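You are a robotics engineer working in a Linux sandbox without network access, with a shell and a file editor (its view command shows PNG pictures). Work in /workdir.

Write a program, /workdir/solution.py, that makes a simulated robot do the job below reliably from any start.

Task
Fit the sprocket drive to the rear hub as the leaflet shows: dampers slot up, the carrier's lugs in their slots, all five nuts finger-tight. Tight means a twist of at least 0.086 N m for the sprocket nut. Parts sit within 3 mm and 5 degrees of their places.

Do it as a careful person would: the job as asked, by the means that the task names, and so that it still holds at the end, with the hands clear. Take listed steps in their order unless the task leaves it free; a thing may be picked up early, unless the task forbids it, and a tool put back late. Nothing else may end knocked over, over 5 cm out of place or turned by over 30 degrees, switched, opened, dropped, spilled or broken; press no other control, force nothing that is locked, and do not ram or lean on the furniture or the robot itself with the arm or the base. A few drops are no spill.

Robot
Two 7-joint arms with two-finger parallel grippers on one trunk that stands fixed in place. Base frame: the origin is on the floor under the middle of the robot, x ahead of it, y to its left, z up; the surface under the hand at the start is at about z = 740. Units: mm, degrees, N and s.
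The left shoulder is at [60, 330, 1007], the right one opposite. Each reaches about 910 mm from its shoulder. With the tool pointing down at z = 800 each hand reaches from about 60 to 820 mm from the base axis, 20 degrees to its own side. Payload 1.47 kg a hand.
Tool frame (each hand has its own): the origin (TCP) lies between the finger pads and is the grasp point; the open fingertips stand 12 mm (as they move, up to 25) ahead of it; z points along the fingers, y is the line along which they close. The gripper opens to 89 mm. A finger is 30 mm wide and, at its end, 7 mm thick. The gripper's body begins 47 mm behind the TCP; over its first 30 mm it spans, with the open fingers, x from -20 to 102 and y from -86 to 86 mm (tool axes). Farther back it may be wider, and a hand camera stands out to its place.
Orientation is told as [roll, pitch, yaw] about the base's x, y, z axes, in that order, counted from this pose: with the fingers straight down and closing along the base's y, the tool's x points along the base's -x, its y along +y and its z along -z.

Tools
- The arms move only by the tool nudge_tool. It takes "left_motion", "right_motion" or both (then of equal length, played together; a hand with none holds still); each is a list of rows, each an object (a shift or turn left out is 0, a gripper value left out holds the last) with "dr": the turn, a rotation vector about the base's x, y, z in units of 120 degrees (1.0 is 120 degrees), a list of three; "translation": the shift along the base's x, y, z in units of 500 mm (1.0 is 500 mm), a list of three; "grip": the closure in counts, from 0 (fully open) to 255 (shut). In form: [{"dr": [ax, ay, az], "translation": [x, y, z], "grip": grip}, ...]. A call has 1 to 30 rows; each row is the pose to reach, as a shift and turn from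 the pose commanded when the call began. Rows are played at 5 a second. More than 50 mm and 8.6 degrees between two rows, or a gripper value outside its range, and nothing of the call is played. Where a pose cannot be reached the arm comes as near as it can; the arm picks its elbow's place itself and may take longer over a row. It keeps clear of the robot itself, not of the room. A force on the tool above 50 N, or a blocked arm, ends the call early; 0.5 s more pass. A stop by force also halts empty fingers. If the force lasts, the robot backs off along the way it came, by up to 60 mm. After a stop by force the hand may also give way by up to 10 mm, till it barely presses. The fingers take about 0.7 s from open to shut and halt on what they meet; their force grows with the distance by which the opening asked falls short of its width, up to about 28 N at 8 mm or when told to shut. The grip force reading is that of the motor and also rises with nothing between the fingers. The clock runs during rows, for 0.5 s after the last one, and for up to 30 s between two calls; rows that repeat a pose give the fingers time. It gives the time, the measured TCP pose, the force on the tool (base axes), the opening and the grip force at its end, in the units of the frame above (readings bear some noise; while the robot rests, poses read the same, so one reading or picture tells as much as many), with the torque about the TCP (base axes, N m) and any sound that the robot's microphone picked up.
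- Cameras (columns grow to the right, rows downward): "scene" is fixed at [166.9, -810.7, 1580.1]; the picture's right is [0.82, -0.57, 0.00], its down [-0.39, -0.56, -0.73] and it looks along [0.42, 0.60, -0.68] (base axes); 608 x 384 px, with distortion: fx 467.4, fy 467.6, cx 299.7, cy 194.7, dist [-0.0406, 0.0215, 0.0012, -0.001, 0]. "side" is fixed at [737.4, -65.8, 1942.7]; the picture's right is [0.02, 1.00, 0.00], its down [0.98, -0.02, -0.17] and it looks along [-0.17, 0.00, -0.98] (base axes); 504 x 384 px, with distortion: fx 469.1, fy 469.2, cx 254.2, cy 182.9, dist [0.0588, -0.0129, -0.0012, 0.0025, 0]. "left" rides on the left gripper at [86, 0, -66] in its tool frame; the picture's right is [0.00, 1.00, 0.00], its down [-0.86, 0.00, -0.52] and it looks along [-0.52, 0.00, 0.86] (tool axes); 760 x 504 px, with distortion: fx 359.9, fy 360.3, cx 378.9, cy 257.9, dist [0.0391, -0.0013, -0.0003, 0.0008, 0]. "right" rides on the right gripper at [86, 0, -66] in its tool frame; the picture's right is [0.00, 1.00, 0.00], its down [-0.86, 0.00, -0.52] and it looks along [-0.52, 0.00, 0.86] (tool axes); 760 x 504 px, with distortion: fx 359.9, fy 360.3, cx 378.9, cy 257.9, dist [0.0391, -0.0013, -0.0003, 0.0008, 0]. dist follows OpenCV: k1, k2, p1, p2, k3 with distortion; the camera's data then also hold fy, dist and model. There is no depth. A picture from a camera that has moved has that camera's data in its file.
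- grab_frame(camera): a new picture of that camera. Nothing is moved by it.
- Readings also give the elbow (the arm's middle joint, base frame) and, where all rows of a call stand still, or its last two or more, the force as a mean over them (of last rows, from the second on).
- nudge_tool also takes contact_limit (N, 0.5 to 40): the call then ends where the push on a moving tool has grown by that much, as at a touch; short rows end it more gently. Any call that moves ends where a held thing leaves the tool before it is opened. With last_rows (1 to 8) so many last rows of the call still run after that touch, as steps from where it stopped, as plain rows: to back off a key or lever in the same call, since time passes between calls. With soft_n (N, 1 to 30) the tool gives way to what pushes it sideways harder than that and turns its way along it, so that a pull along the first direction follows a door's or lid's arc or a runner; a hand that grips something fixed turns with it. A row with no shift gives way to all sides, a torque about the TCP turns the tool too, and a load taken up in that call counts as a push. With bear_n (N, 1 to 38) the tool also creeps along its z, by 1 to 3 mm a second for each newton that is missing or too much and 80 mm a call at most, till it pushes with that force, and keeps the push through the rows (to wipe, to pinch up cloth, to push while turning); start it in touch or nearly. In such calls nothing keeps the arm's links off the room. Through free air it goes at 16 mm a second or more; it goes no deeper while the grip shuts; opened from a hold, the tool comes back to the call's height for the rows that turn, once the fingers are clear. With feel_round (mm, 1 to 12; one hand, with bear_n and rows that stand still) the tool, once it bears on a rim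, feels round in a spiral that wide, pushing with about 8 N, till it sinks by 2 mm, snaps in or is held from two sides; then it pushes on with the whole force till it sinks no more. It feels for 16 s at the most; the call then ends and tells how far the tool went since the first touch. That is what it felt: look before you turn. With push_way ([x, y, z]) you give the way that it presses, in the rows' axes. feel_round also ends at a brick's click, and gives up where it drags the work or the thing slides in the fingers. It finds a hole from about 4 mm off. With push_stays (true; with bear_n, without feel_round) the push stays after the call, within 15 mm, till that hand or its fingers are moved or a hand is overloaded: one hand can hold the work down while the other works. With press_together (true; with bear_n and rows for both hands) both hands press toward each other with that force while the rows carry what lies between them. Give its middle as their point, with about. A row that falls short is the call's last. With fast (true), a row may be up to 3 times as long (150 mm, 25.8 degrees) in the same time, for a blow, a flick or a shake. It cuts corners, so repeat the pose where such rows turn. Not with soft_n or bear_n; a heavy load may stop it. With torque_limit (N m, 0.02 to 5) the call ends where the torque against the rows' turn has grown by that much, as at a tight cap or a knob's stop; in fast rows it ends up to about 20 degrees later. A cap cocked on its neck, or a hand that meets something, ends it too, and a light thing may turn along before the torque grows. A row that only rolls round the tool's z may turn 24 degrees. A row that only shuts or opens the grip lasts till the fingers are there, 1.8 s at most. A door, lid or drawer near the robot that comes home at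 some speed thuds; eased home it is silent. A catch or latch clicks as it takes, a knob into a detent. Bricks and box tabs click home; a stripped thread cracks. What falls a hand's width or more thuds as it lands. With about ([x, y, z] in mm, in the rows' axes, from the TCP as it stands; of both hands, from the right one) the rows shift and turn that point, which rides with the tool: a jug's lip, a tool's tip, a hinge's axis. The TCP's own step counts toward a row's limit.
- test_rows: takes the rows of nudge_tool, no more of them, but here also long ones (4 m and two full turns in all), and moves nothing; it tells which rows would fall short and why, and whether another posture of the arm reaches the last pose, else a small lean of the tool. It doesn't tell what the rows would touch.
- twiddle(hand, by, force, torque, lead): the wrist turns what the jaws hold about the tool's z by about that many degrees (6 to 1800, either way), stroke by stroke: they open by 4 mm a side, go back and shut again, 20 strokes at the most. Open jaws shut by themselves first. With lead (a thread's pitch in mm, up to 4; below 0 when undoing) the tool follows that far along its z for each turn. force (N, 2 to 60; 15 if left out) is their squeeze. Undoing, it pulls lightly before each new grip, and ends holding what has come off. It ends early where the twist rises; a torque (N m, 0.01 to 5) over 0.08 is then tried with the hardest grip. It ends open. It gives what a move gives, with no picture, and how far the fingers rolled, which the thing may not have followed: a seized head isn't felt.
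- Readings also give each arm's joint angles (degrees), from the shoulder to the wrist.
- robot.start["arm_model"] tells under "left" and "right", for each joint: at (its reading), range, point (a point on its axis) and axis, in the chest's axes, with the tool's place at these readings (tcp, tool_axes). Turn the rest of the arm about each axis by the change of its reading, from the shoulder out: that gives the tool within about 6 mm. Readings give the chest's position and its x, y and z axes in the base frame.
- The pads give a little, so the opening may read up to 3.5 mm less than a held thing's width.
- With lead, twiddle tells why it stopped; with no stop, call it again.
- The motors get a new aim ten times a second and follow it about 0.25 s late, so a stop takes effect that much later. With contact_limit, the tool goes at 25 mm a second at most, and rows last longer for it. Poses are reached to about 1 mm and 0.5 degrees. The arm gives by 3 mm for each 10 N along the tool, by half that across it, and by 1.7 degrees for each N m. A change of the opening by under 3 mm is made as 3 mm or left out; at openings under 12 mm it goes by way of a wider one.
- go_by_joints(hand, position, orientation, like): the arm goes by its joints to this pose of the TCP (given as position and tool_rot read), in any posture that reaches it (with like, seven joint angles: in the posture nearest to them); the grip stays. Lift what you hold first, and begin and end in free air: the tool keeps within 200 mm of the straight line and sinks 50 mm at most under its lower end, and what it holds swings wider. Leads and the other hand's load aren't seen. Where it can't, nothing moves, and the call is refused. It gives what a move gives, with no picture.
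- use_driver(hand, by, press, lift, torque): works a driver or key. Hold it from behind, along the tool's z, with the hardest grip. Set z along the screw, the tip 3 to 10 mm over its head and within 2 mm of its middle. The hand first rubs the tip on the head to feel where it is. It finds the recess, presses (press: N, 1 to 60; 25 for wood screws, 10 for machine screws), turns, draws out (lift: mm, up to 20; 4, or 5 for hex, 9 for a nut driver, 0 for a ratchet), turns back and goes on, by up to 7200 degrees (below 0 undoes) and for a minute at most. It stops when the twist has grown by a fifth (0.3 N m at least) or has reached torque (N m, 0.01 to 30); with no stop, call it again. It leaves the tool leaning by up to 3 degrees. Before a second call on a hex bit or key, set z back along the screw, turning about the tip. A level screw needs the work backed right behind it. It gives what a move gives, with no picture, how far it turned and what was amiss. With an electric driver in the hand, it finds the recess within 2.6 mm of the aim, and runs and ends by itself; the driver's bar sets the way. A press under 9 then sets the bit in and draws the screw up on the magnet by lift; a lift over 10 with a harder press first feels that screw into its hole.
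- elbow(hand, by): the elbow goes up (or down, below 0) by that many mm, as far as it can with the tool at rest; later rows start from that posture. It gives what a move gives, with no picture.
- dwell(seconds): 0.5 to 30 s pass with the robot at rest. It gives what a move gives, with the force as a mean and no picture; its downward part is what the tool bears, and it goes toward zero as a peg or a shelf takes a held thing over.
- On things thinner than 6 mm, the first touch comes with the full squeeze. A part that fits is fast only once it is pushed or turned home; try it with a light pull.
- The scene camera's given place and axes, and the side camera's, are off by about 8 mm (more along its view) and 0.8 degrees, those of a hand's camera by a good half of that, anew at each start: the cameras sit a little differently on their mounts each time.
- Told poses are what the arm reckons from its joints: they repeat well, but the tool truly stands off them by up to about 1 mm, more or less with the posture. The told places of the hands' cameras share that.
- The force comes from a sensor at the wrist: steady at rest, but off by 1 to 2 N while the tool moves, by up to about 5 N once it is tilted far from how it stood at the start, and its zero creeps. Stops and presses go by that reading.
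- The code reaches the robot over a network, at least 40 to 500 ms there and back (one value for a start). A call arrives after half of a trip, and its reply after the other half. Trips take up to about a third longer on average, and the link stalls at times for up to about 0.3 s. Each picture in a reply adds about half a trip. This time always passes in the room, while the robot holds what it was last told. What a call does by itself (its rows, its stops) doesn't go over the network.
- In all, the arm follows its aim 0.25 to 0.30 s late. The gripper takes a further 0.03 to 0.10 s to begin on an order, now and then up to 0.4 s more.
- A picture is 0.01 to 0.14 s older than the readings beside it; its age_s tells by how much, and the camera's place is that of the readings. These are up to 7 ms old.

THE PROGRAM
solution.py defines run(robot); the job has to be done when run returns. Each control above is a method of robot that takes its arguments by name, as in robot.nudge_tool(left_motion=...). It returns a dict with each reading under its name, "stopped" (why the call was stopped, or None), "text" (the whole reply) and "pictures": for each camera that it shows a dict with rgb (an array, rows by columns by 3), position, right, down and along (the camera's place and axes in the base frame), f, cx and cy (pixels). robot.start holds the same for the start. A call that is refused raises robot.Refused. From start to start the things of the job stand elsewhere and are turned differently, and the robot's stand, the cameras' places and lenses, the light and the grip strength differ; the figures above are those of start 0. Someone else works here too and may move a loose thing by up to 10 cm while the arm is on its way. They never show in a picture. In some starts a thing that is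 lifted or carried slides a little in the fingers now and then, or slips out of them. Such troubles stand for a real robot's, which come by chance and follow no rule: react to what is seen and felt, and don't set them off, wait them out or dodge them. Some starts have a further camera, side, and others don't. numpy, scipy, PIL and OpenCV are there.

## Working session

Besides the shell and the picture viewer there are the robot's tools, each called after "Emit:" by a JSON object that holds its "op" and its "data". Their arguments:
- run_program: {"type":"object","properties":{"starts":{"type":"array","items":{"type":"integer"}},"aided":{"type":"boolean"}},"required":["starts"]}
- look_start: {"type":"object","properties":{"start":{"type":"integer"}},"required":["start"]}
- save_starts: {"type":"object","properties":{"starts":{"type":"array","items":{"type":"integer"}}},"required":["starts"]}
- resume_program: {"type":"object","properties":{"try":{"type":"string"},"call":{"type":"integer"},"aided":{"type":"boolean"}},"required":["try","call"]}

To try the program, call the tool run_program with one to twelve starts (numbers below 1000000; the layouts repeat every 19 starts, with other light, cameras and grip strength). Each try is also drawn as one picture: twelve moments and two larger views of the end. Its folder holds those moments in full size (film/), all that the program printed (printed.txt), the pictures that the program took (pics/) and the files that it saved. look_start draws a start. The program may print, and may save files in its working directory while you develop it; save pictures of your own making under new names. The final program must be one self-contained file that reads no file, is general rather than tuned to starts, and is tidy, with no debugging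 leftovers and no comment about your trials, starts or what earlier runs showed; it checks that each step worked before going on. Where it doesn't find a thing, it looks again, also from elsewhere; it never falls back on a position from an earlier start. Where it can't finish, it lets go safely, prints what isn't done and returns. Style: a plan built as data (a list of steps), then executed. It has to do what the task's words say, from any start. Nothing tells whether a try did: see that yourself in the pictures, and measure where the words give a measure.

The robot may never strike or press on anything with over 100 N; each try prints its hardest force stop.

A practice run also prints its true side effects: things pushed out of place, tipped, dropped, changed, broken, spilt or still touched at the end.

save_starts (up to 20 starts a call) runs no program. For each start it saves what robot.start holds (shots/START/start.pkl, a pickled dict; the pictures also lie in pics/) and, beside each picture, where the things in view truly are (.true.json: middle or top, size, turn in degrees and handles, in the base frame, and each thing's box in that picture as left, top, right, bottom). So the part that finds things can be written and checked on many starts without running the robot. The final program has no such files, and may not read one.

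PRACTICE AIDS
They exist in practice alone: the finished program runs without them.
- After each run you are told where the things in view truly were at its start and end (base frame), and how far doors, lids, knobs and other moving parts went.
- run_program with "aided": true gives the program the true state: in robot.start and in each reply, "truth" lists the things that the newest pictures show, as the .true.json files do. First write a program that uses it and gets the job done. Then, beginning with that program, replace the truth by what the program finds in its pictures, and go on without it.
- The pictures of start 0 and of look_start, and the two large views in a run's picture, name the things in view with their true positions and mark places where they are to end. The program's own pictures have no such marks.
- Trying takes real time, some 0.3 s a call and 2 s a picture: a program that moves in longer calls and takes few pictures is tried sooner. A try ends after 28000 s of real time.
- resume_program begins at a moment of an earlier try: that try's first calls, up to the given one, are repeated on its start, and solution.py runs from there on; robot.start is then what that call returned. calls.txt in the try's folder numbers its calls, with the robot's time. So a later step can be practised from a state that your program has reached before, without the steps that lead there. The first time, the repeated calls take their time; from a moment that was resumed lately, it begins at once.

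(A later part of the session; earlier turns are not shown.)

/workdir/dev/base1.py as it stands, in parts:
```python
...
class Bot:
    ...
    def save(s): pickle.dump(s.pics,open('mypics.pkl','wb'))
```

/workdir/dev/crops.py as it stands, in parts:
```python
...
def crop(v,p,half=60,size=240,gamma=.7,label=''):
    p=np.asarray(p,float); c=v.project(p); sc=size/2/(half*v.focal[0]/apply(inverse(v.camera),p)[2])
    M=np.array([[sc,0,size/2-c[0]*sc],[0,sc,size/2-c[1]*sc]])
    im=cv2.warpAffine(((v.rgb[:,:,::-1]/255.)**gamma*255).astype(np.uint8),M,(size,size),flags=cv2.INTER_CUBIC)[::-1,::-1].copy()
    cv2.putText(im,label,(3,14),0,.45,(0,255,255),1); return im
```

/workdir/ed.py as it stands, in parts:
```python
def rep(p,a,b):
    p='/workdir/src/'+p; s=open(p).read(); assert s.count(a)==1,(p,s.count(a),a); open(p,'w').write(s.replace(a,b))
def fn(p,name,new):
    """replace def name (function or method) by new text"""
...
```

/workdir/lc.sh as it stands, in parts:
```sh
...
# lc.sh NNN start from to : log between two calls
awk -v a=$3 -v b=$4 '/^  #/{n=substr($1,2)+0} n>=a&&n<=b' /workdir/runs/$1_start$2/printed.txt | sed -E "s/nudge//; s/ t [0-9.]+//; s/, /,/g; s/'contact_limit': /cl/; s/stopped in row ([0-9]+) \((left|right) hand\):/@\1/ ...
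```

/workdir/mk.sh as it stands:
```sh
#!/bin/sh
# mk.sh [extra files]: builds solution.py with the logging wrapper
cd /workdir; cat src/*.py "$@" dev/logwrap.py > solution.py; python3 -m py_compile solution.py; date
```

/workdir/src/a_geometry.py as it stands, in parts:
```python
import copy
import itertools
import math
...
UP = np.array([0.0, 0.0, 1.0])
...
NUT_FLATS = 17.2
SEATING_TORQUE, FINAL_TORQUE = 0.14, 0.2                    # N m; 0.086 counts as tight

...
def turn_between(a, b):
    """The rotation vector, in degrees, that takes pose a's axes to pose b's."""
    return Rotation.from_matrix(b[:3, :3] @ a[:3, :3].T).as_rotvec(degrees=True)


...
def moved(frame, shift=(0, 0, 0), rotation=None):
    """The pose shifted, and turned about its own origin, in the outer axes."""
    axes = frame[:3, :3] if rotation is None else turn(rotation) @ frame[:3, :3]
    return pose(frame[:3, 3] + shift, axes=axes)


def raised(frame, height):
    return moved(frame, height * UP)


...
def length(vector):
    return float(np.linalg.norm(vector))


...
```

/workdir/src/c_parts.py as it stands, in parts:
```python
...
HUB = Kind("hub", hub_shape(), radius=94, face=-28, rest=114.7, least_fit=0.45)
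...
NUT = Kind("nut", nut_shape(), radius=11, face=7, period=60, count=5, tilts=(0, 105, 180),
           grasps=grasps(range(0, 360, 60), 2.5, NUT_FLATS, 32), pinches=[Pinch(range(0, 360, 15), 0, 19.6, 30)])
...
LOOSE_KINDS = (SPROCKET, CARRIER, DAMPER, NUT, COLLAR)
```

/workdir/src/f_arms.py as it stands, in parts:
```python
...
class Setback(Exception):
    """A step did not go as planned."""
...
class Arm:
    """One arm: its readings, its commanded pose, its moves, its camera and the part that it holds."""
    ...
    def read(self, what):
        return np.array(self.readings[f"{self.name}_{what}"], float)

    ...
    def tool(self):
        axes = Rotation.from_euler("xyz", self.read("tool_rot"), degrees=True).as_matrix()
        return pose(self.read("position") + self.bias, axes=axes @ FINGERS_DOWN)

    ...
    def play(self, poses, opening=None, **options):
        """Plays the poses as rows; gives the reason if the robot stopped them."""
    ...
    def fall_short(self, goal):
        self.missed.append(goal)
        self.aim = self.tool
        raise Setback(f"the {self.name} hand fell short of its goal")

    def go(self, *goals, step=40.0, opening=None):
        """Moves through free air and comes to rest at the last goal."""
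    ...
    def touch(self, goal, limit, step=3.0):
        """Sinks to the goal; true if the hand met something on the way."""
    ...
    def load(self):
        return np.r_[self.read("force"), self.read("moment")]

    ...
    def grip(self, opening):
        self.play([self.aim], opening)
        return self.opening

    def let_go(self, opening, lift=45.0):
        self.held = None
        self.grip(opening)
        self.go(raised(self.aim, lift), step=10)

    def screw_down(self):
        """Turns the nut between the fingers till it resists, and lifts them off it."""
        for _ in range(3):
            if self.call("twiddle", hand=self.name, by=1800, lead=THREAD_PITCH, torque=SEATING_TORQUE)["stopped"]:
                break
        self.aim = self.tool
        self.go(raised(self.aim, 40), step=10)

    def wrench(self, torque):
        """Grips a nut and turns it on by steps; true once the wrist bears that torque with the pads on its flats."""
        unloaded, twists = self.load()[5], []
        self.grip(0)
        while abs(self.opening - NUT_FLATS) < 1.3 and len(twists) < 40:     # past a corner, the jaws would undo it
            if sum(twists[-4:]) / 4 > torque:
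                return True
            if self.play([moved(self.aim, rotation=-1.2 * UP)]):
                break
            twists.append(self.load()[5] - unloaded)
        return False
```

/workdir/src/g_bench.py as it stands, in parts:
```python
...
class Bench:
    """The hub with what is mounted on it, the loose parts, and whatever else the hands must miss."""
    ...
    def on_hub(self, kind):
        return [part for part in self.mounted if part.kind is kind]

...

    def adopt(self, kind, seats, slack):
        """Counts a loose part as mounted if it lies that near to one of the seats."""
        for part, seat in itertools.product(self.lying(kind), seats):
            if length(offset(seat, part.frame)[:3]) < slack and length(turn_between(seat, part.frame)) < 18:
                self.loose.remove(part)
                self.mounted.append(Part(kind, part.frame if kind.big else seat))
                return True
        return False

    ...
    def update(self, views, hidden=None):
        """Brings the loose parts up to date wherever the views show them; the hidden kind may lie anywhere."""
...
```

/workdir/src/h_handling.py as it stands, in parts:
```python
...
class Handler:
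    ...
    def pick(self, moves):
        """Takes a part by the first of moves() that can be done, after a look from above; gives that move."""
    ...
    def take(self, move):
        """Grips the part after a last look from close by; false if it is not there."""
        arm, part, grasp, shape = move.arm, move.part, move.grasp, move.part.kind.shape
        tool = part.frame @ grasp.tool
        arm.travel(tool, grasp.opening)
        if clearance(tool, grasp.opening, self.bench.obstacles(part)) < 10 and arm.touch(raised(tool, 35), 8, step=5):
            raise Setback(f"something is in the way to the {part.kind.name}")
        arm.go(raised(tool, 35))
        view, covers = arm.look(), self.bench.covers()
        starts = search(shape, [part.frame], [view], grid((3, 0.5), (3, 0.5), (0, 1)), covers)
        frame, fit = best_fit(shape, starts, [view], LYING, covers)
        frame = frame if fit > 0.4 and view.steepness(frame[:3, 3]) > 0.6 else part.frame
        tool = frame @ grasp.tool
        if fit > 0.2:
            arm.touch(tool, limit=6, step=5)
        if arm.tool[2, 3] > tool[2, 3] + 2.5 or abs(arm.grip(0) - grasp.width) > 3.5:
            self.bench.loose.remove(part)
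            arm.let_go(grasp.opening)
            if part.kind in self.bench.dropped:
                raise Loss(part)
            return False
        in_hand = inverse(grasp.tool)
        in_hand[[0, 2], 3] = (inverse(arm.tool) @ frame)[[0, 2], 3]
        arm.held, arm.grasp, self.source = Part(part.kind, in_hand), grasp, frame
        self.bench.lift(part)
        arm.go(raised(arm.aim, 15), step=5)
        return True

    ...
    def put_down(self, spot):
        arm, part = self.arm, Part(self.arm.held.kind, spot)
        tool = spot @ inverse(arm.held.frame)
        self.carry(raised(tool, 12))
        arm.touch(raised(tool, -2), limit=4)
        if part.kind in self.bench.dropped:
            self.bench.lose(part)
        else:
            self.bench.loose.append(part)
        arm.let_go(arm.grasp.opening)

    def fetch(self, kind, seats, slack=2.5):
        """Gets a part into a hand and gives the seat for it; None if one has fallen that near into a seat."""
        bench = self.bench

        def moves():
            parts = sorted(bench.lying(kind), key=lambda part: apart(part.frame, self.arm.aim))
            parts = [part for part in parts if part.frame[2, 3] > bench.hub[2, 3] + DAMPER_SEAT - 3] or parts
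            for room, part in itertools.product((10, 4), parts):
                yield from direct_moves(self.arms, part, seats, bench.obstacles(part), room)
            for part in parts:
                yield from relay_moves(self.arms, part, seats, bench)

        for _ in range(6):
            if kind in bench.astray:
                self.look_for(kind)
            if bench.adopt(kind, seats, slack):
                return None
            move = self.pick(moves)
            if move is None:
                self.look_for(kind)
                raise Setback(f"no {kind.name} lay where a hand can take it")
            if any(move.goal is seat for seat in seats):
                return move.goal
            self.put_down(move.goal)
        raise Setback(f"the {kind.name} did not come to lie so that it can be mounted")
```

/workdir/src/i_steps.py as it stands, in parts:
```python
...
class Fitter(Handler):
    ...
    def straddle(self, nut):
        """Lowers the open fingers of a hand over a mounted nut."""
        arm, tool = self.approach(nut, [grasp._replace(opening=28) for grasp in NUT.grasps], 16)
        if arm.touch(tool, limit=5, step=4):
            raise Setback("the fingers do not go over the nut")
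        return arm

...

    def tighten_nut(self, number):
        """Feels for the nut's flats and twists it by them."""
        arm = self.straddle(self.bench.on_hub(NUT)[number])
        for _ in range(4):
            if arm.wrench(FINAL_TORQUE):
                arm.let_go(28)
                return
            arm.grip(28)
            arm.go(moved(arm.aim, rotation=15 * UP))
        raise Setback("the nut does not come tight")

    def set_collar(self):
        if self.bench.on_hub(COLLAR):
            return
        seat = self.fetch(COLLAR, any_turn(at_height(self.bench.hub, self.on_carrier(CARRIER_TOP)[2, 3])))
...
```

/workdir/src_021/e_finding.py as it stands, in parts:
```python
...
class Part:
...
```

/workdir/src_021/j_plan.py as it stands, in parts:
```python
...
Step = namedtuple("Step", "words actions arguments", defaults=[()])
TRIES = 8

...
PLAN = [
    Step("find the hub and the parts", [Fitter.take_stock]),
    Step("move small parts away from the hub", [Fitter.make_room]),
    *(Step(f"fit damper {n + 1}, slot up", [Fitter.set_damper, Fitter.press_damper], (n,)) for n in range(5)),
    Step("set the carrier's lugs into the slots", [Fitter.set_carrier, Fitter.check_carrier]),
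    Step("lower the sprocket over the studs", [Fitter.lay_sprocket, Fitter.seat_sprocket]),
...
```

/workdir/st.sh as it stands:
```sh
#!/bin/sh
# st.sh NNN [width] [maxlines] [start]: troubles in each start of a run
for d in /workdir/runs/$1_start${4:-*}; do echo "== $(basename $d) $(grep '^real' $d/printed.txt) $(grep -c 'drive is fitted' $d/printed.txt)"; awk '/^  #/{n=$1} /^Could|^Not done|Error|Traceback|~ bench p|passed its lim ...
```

```bash
cd /workdir && cat > e.py <<'E'
from ed import *
rep('a_geometry.py', "SEATING_TORQUE, FINAL_TORQUE = 0.14, 0.2                    # N m; 0.086 counts as tight",
                     "LEAST_TORQUE, FULL_TORQUE = 0.14, 0.2                       # N m; 0.086 counts as tight")
rep('f_arms.py', "torque=SEATING_TORQUE", "torque=LEAST_TORQUE")
fn('f_arms.py','wrench','''
    def wrench(self, torque):
        """Grips a nut and turns it on by steps, up to that torque; gives the torque that the wrist then bears."""
        unloaded, twists = self.load()[5], [0.0] * 4
        self.grip(0)
        for _ in range(40):
            on_flats = abs(self.opening - NUT_FLATS) < 1.3      # past a corner, the jaws would snap it back
            if not on_flats or np.mean(twists) > torque or self.play([moved(self.aim, rotation=-1.2 * UP)]):
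                break
            twists = twists[1:] + [self.load()[5] - unloaded]
        return np.mean(twists)
''')
rep('i_steps.py', "if arm.wrench(FINAL_TORQUE):", "if arm.wrench(FULL_TORQUE) > LEAST_TORQUE:")
rep('h_handling.py', """        if fit > 0.2:
            arm.touch(tool, limit=6, step=5)
        if arm.tool[2, 3] > tool[2, 3] + 2.5 or abs(arm.grip(0) - grasp.width) > 3.5:
""", """        if fit > 0.2:
            arm.touch(tool, limit=6, step=5)
            if arm.tool[2, 3] > tool[2, 3] + 2.5:
                arm.fall_short(tool)
        if fit <= 0.2 or abs(arm.grip(0) - grasp.width) > 3.5:
""")
rep('h_handling.py', """            raise Setback(f"something is in the way to the {part.kind.name}")
""", """            arm.fall_short(tool)
""")
rep('h_handling.py', "arm.touch(raised(tool, -2), limit=4)", "arm.touch(raised(tool, -2), limit=4, step=1.5)")
rep('g_bench.py', """    def adopt(self, kind, seats, slack):
        \"\"\"Counts a loose part as mounted if it lies that near to one of the seats.\"\"\"""", """    def adopt(self, kind, seats, slack, askew):
        \"\"\"Counts a loose part as mounted if it lies within so many millimetres and degrees of one of the seats.\"\"\"""")
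rep('g_bench.py', "length(turn_between(seat, part.frame)) < 18:", "length(turn_between(seat, part.frame)) < askew:")
rep('h_handling.py', """            if bench.adopt(kind, seats, slack):
                return None
            move = self.pick(moves)
            if move is None:
""", """            if bench.adopt(kind, seats, slack, askew=18):
                return None
            move = self.pick(moves)
            if move is None and bench.adopt(kind, seats, slack, askew=40):
                return None
            if move is None:
""")
E
python3 e.py; cat > dev/res.py <<'E'
# res.py RUN CALL [last step]: writes dev/_state.py, which resumes the plan from that saved state
import sys,pickle,gzip,base64
S=pickle.load(gzip.open(f'/workdir/runs/{sys.argv[1]}/states.pkl'))
if len(sys.argv)<3: print({k:v['step'] for k,v in S.items()}); sys.exit()
d=S[int(sys.argv[2])]; end=int(sys.argv[3])+1 if len(sys.argv)>3 else -1
open('/workdir/dev/_state.py','w').write('''
import pickle,gzip,base64
_S=pickle.loads(gzip.decompress(base64.b64decode(%r)))
def _restore(F):
    K={k.name:k for k in (HUB,*LOOSE_KINDS)}; d=_S['bench']
    F.bench=b=Bench.__new__(Bench); b.__dict__.update(d); b.mounted,b.loose=([Part(K[n],T) for n,T in d[k]] for k in('mounted','loose'))
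    b.dropped={K[k]:v for k,v in d['dropped'].items()}; b.astray={K[k] for k in d['astray']}; F.arm=F.arms[_S['arm']]
    for a,s in zip(F.arms,_S['arms']): a.__dict__.update(s)
PLAN[:]=[Step('restore',[_restore])]+PLAN[_S['step']:%d]+PLAN[-1:]
'''%(base64.b64encode(gzip.compress(pickle.dumps(d))),end))
E
cat >> dev/logwrap.py <<'E'
_wr=Arm.wrench
def _wrench0(s,t):
    v=_wr(s,t); print('  ~ wrench %.2f o %.1f'%(v,s.opening)); return v
Arm.wrench=_wrench0
E
python3 dev/res.py 022_start129; grep -lE " o 31\.[0-9] 2[123]\.[0-9]" runs/0[12]*/printed.txt | head -20 | tr '\n' ' '; python3 dev/res.py 022_start129 213 3 && ./mk.sh dev/_state.py
```

```text
{0: 0, 52: 1, 66: 2, 103: 3, 122: 3, 213: 3, 242: 3, 271: 3, 300: 3, 329: 3, 358: 3}
runs/014_start5/printed.txt runs/014_start7/printed.txt runs/018_start38/printed.txt runs/018_start52/printed.txt runs/019_start38/printed.txt runs/021_start102/printed.txt runs/021_start105/printed.txt runs/022_start115/printed.txt runs/022_start125/printed.txt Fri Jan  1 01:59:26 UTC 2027
```

Emit:
{"op": "resume_program", "data": {"try": "022_start129", "call": 213, "aided": true}}

```text
start 129: the program ran to its end; ended at 474 s after 20 calls; force stops 0; side effects: none; picture: runs/025_start129/film.png
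truly, at the start (base frame, mm): rubber damper middle [517.0, 434.0, 751.0], turned -2.0 degrees; rubber damper middle [451.0, 173.0, 751.0], turned 89.0 degrees; rubber damper middle [286.0, 61.0, 751.0], turned -143.0 degrees; rubber damper middle [592.0, 484.0, 751.0], turned -60.0 degrees; rubber damper middle [380.0, 531.0, 751.0], turned -15.0 degrees; sprocket carrier middle [517.0, 298.0, 760.0], turned -100.0 degrees; rear sprocket middle [485.0, -230.0, 761.0], turned -90.0 degrees; axle collar middle [590.0, 122.0, 748.0], turned -167.0 degrees; sprocket nut middle [545.0, -107.0, 746.0], turned -18.0 degrees; sprocket nut middle [388.0, -363.0, 746.0], turned 92.0 degrees; sprocket nut middle [334.0, -118.0, 746.0], turned 65.0 degrees; sprocket nut middle [316.0, -203.0, 746.0], turned 164.0 degrees; sprocket nut middle [273.0, -382.0, 746.0], turned -134.0 degrees; sprocket rest middle [485.0, -230.0, 749.0], turned -90.0 degrees
truly, at the end (base frame, mm): rubber damper middle [477.0, 89.0, 844.0], turned 54.0 degrees; rubber damper middle [451.0, 173.0, 751.0], turned 89.0 degrees; rubber damper middle [405.0, 35.0, 844.0], turned -162.0 degrees; rubber damper middle [592.0, 484.0, 751.0], turned -60.0 degrees; rubber damper middle [380.0, 531.0, 751.0], turned -15.0 degrees; sprocket carrier middle [517.0, 298.0, 760.0], turned -100.0 degrees; rear sprocket middle [485.0, -230.0, 761.0], turned -90.0 degrees; axle collar middle [279.0, 150.0, 748.0], turned 46.0 degrees; sprocket nut middle [545.0, -107.0, 746.0], turned -18.0 degrees; sprocket nut middle [388.0, -363.0, 746.0], turned 92.0 degrees; sprocket nut middle [334.0, -118.0, 746.0], turned 65.0 degrees; sprocket nut middle [316.0, -203.0, 746.0], turned 164.0 degrees; sprocket nut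 middle [273.0, -382.0, 746.0], turned -134.0 degrees
```

```bash
cd /workdir; sed -i 's/^TRIES = 8/TRIES = 10/' src/j_plan.py; python3 dev/res.py 022_start124; python3 dev/res.py 022_start124 340 6 && ./mk.sh dev/_state.py; for s in 102 105; do grep -ohE " o 31\.[0-9] [12][0-9]\.[0-9]" runs/021_start$s/printed.txt | awk '{print $3}' | sort -n | awk '{a[NR]=$1} END{print a[1],a[int(NR/2)],a[NR]}'; done;  for s in 115 125; do grep -ohE " o 31\.[0-9] [12][0-9]\.[0-9]" runs/022_start$s/printed.txt | awk '{print $3}' | sort -n | awk '{a[NR]=$1} END{print a[1],a[int(NR/2)],a[NR]}'; done
```

```text
{0: 0, 51: 2, 68: 2, 114: 3, 132: 3, 181: 4, 199: 4, 324: 5, 340: 5, 367: 5, 394: 5, 421: 5, 448: 5, 475: 5, 502: 5}
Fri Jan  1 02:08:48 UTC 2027
23.2 24.0 24.6
21.1 21.8 22.5
21.3 21.8 22.7
23.1 23.9 24.7
```

Emit:
{"op": "resume_program", "data": {"try": "022_start124", "call": 340, "aided": true}}

```text
start 124: the program ran to its end; ended at 1342 s after 384 calls; force stops 0; side effects: none; picture: runs/026_start124/film.png
truly, at the start (base frame, mm): rubber damper middle [750.0, 491.0, 751.0], turned -88.0 degrees; rubber damper middle [536.0, 575.0, 751.0], turned 98.0 degrees; rubber damper middle [469.0, 312.0, 751.0], turned 1.0 degrees; rubber damper middle [400.0, 429.0, 751.0], turned 49.0 degrees; rubber damper middle [535.0, 469.0, 751.0], turned 39.0 degrees; sprocket carrier middle [609.0, 276.0, 760.0], turned -96.0 degrees; rear sprocket middle [584.0, -241.0, 761.0], turned -87.0 degrees; axle collar middle [373.0, 93.0, 748.0], turned -80.0 degrees; sprocket nut middle [385.0, 9.0, 746.0], turned 69.0 degrees; sprocket nut middle [504.0, -126.0, 746.0], turned -172.0 degrees; sprocket nut middle [356.0, -140.0, 746.0], turned -43.0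 degrees; sprocket nut middle [379.0, -296.0, 746.0], turned 93.0 degrees; sprocket nut middle [358.0, -93.0, 746.0], turned -19.0 degrees; sprocket rest middle [584.0, -241.0, 749.0], turned -87.0 degrees
truly, at the end (base frame, mm): rubber damper middle [505.0, 35.0, 844.0], turned -161.0 degrees; rubber damper middle [596.0, 35.0, 844.0], turned -18.0 degrees; rubber damper middle [522.0, 88.0, 844.0], turned 126.0 degrees; rubber damper middle [578.0, 88.0, 844.0], turned 54.0 degrees; rubber damper middle [601.0, 173.0, 751.0], turned -69.0 degrees; sprocket carrier middle [609.0, 276.0, 760.0], turned -95.0 degrees; rear sprocket middle [584.0, -241.0, 761.0], turned -87.0 degrees; axle collar middle [373.0, 93.0, 748.0], turned -80.0 degrees; sprocket nut middle [385.0, 9.0, 746.0], turned 69.0 degrees; sprocket nut middle [504.0, -126.0, 746.0], turned -172.0 degrees; sprocket nut middle [356.0, -140.0, 746.0], turned -43.0 degrees; sprocket nut middle [379.0, -296.0, 746.0], turned 93.0 degrees; sprocket nut middle [358.0, -93.0, 746.0], turned -19.0 degrees
```

```bash
cd /workdir; ./st.sh 026 125 30; grep -E "contact_limit': (6|8)" runs/026_start124/printed.txt | grep touch | sed -E 's/ t [0-9.]+//; s/, /,/g; s/nudge.*\}//; s/stopped.*//' | cut -c1-140 | head -12
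```

```text
== 026_start124 real 515 sim 1341.8 0
#6 p2 new [(damper,[601,173,740],0,.75)]
#12 p5 => (damper,[601,173,740],0,.75)
#22 ! the left hand fell short of its goal.
#28 move left damper [525,208,755] tilt 90 lean 4 w 67 -> [370,244,748] tilt 30 lean 56 cost 28
#48 p12 new [(damper,[369,247,740],0,.81)]
#54 p15 => (damper,[370,247,740],0,.79)
#120 ! no damper lay where a hand can take it.
#149 ! no damper lay where a hand can take it.
#178 ! no damper lay where a hand can take it.
#207 ! no damper lay where a hand can take it.
#236 ! no damper lay where a hand can take it.
#265 ! no damper lay where a hand can take it.
#294 ! no damper lay where a hand can take it.
#323 ! no damper lay where a hand can take it.
#352 ! no damper lay where a hand can take it.
#381 ! no damper lay where a hand can take it.
#384 Not done: fit damper 5,slot up.
  #22 l  [602.0,173.7,795.5] [0.0,37.0,111.2] F [-0.2,1.2,1.1] M [0.0,0.02,-0.05] o 82.0 0.3 j -101 
  #69 l  [522.3,86.9,889.9] [0.1,-0.2,36.2] F [0.2,0.7,0.7] M [-0.05,0.03,-0.04] o 31.5 27.8 j -95 
  #80 l  [523.1,87.9,891.8] [0.1,-0.3,125.9] F [0.6,0.3,1.4] M [-0.09,0.09,-0.01] o 19.5 0.0 j -12 
```

```bash
cd /workdir; python3 - <<'E'
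import pickle,glob
from PIL import Image
out=Image.new('RGB',(1260,300))
for i,(r,k) in enumerate((('022_start114','rear sprocket'),('022_start117','carrier'),('022_start124','damper'))):
    im=Image.open(f'runs/{r}/film.png').convert('RGB').crop((220,640,500,840) if i else (260,690,540,890)).resize((420,300),Image.LANCZOS); out.paste(im,(420*i,0))
    P=pickle.load(open(f'runs/{r}/meta.pkl','rb'))
    if i<2: print([t for p in P for t in p['truth'] or [] if k in t['name']][-1])
out.save('v/a.png')
E
cd dev; cat slips.py | head -30; python3 slips.py 018 019 020 021 022 2>&1 | cut -c1-150 | tail -45
```

```text
{'name': 'rear sprocket', 'centre': [532.0, -129.0, 863.0], 'size': [208.0, 208.0, 7.0], 'yaw': -171.0, 'tilt': 35, 'foot_top_z': [783.0, 944.0]}
{'name': 'sprocket carrier', 'centre': [640.0, 67.0, 803.0], 'size': [142.0, 142.0, 41.0], 'yaw': 74.0, 'tilt': 58, 'foot_top_z': [729.0, 876.0]}
import glob,re,sys,math
for r in sys.argv[1:]:
  for f in sorted(glob.glob(f'/workdir/runs/{r}_*/printed.txt')):
    g=None; kind=''; out=[]
    for l in open(f):
        m=re.match(r"  ~ take \['(\w+)'",l)
        if m: kind=m[1]
        m=re.match(r"  #(\d+) (\w) nudge.* t ([\d.]+) (\[.*?\]) .* o ([\d.]+) ([\d.]+) j",l)
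        if not m: continue
        t,p,o,ff=float(m[3]),eval(m[4]),float(m[5]),float(m[6])
        if o>10 and ff>15: g=g or (t,p)
        else:
            if g and o<5: out.append(f"{kind} dz{p[2]-g[1][2]:.0f} d{math.dist(p[:2],g[1][:2]):.0f}")
            g=None
    if out: print(f.split('/')[3],'; '.join(out))
018_start38 damper dz128 d424; damper dz107 d158
018_start42 nut dz181 d419; nut dz189 d395
018_start46 damper dz36 d149; damper dz135 d420
018_start48 damper dz19 d0
018_start49 damper dz30 d57; damper dz30 d113
018_start51 nut dz33 d57; nut dz51 d76
019_start49 nut dz146 d88
019_start53 collar dz93 d249; collar dz74 d1
021_start101 nut dz114 d166
021_start104 nut dz54 d232; nut dz40 d85
021_start107 damper dz14 d1
022_start125 damper dz14 d79
022_start129 damper dz118 d354
```

View /workdir/v/a.png

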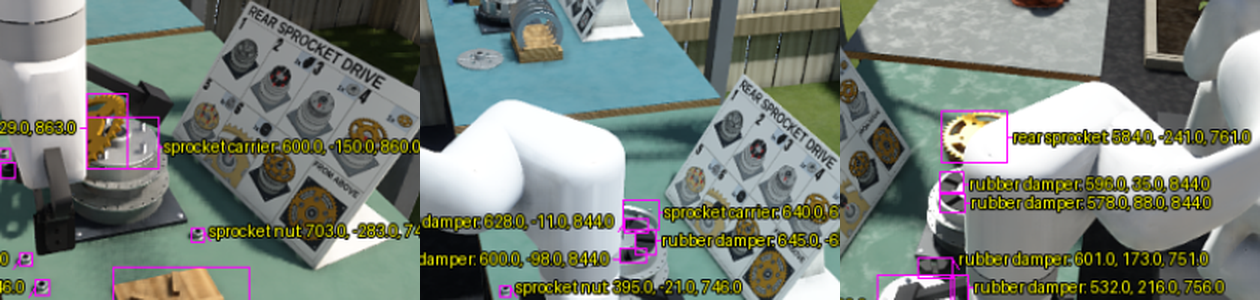

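```bash
cd /workdir && cat > e.py <<'E'
from ed import *
rep('a_geometry.py', "import copy\n", '''"""Fits the sprocket drive to the rear hub: five dampers, the carrier, the sprocket, five nuts and the collar.

The parts are found by laying models of their edges on the hand cameras' pictures. PLAN, at the end, lists the
steps. Each checks its result by sight or by feel, and is done again if a part was moved or has slipped.
Units: mm, degrees, N and N m.
"""
import copy
''')
fn('i_steps.py','tighten_nut','''
    def tighten_nut(self, number):
        """Feels for the nut's flats and twists it by them."""
        arm = self.straddle(self.bench.on_hub(NUT)[number])
        for _ in range(4):
            torque = arm.wrench(FULL_TORQUE)
            if torque > LEAST_TORQUE:
                arm.let_go(28)
                print(f"Nut {number + 1} is tight: {torque:.2f} N m.")
                return
            arm.grip(28)
            arm.go(moved(arm.aim, rotation=15 * UP))
        raise Setback("the nut does not come tight")
''')
E
python3 e.py; python3 - <<'E'
import glob,re
fs=sorted(glob.glob('/workdir/src/*.py'))
for f in fs:
    s=open(f).read().strip('\n')+'\n'
    open(f,'w').write(s+('' if f==fs[-1] else '\n\n'))
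s=''.join(open(f).read() for f in fs)
for i,l in enumerate(s.split('\n')):
    if len(l)>120: print(i,len(l),l)
import ast,collections
names=collections.Counter(re.findall(r'\w+',s))
for n in ast.walk(ast.parse(s)):
    for x in ([n.name] if isinstance(n,(ast.FunctionDef,ast.ClassDef)) else [n.id] if isinstance(n,ast.Name) and isinstance(n.ctx,ast.Store) else [n.arg] if isinstance(n,ast.arg) else []):
        if names[x]<2: print('unused',x)
print(len(re.findall(r'\n{4,}',s)),'triple blanks',s.count('\n'),'lines')
E
./mk.sh; sed -n '/def take/,/return True/p' src/h_handling.py
```

```text
0 triple blanks 1720 lines
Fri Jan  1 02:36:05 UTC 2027
    def take(self, move):
        """Grips the part after a last look from close by; false if it is not there."""
        arm, part, grasp, shape = move.arm, move.part, move.grasp, move.part.kind.shape
        tool = part.frame @ grasp.tool
        arm.travel(tool, grasp.opening)
        if clearance(tool, grasp.opening, self.bench.obstacles(part)) < 10 and arm.touch(raised(tool, 35), 8, step=5):
            arm.fall_short(tool)
        arm.go(raised(tool, 35))
        view, covers = arm.look(), self.bench.covers()
        starts = search(shape, [part.frame], [view], grid((3, 0.5), (3, 0.5), (0, 1)), covers)
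        frame, fit = best_fit(shape, starts, [view], LYING, covers)
        frame = frame if fit > 0.4 and view.steepness(frame[:3, 3]) > 0.6 else part.frame
        tool = frame @ grasp.tool
        if fit > 0.2:
            arm.touch(tool, limit=6, step=5)
            if arm.tool[2, 3] > tool[2, 3] + 2.5:
                arm.fall_short(tool)
        if fit <= 0.2 or abs(arm.grip(0) - grasp.width) > 3.5:
            self.bench.loose.remove(part)
            arm.let_go(grasp.opening)
            if part.kind in self.bench.dropped:
                raise Loss(part)
            return False
        in_hand = inverse(grasp.tool)
        in_hand[[0, 2], 3] = (inverse(arm.tool) @ frame)[[0, 2], 3]
        arm.held, arm.grasp, self.source = Part(part.kind, in_hand), grasp, frame
        self.bench.lift(part)
        arm.go(raised(arm.aim, 15), step=5)
        return True
```

```bash
cd /workdir && rm -rf src_027 && cp -r src src_027; grep -c INJECT solution.py
```

```text
0
```

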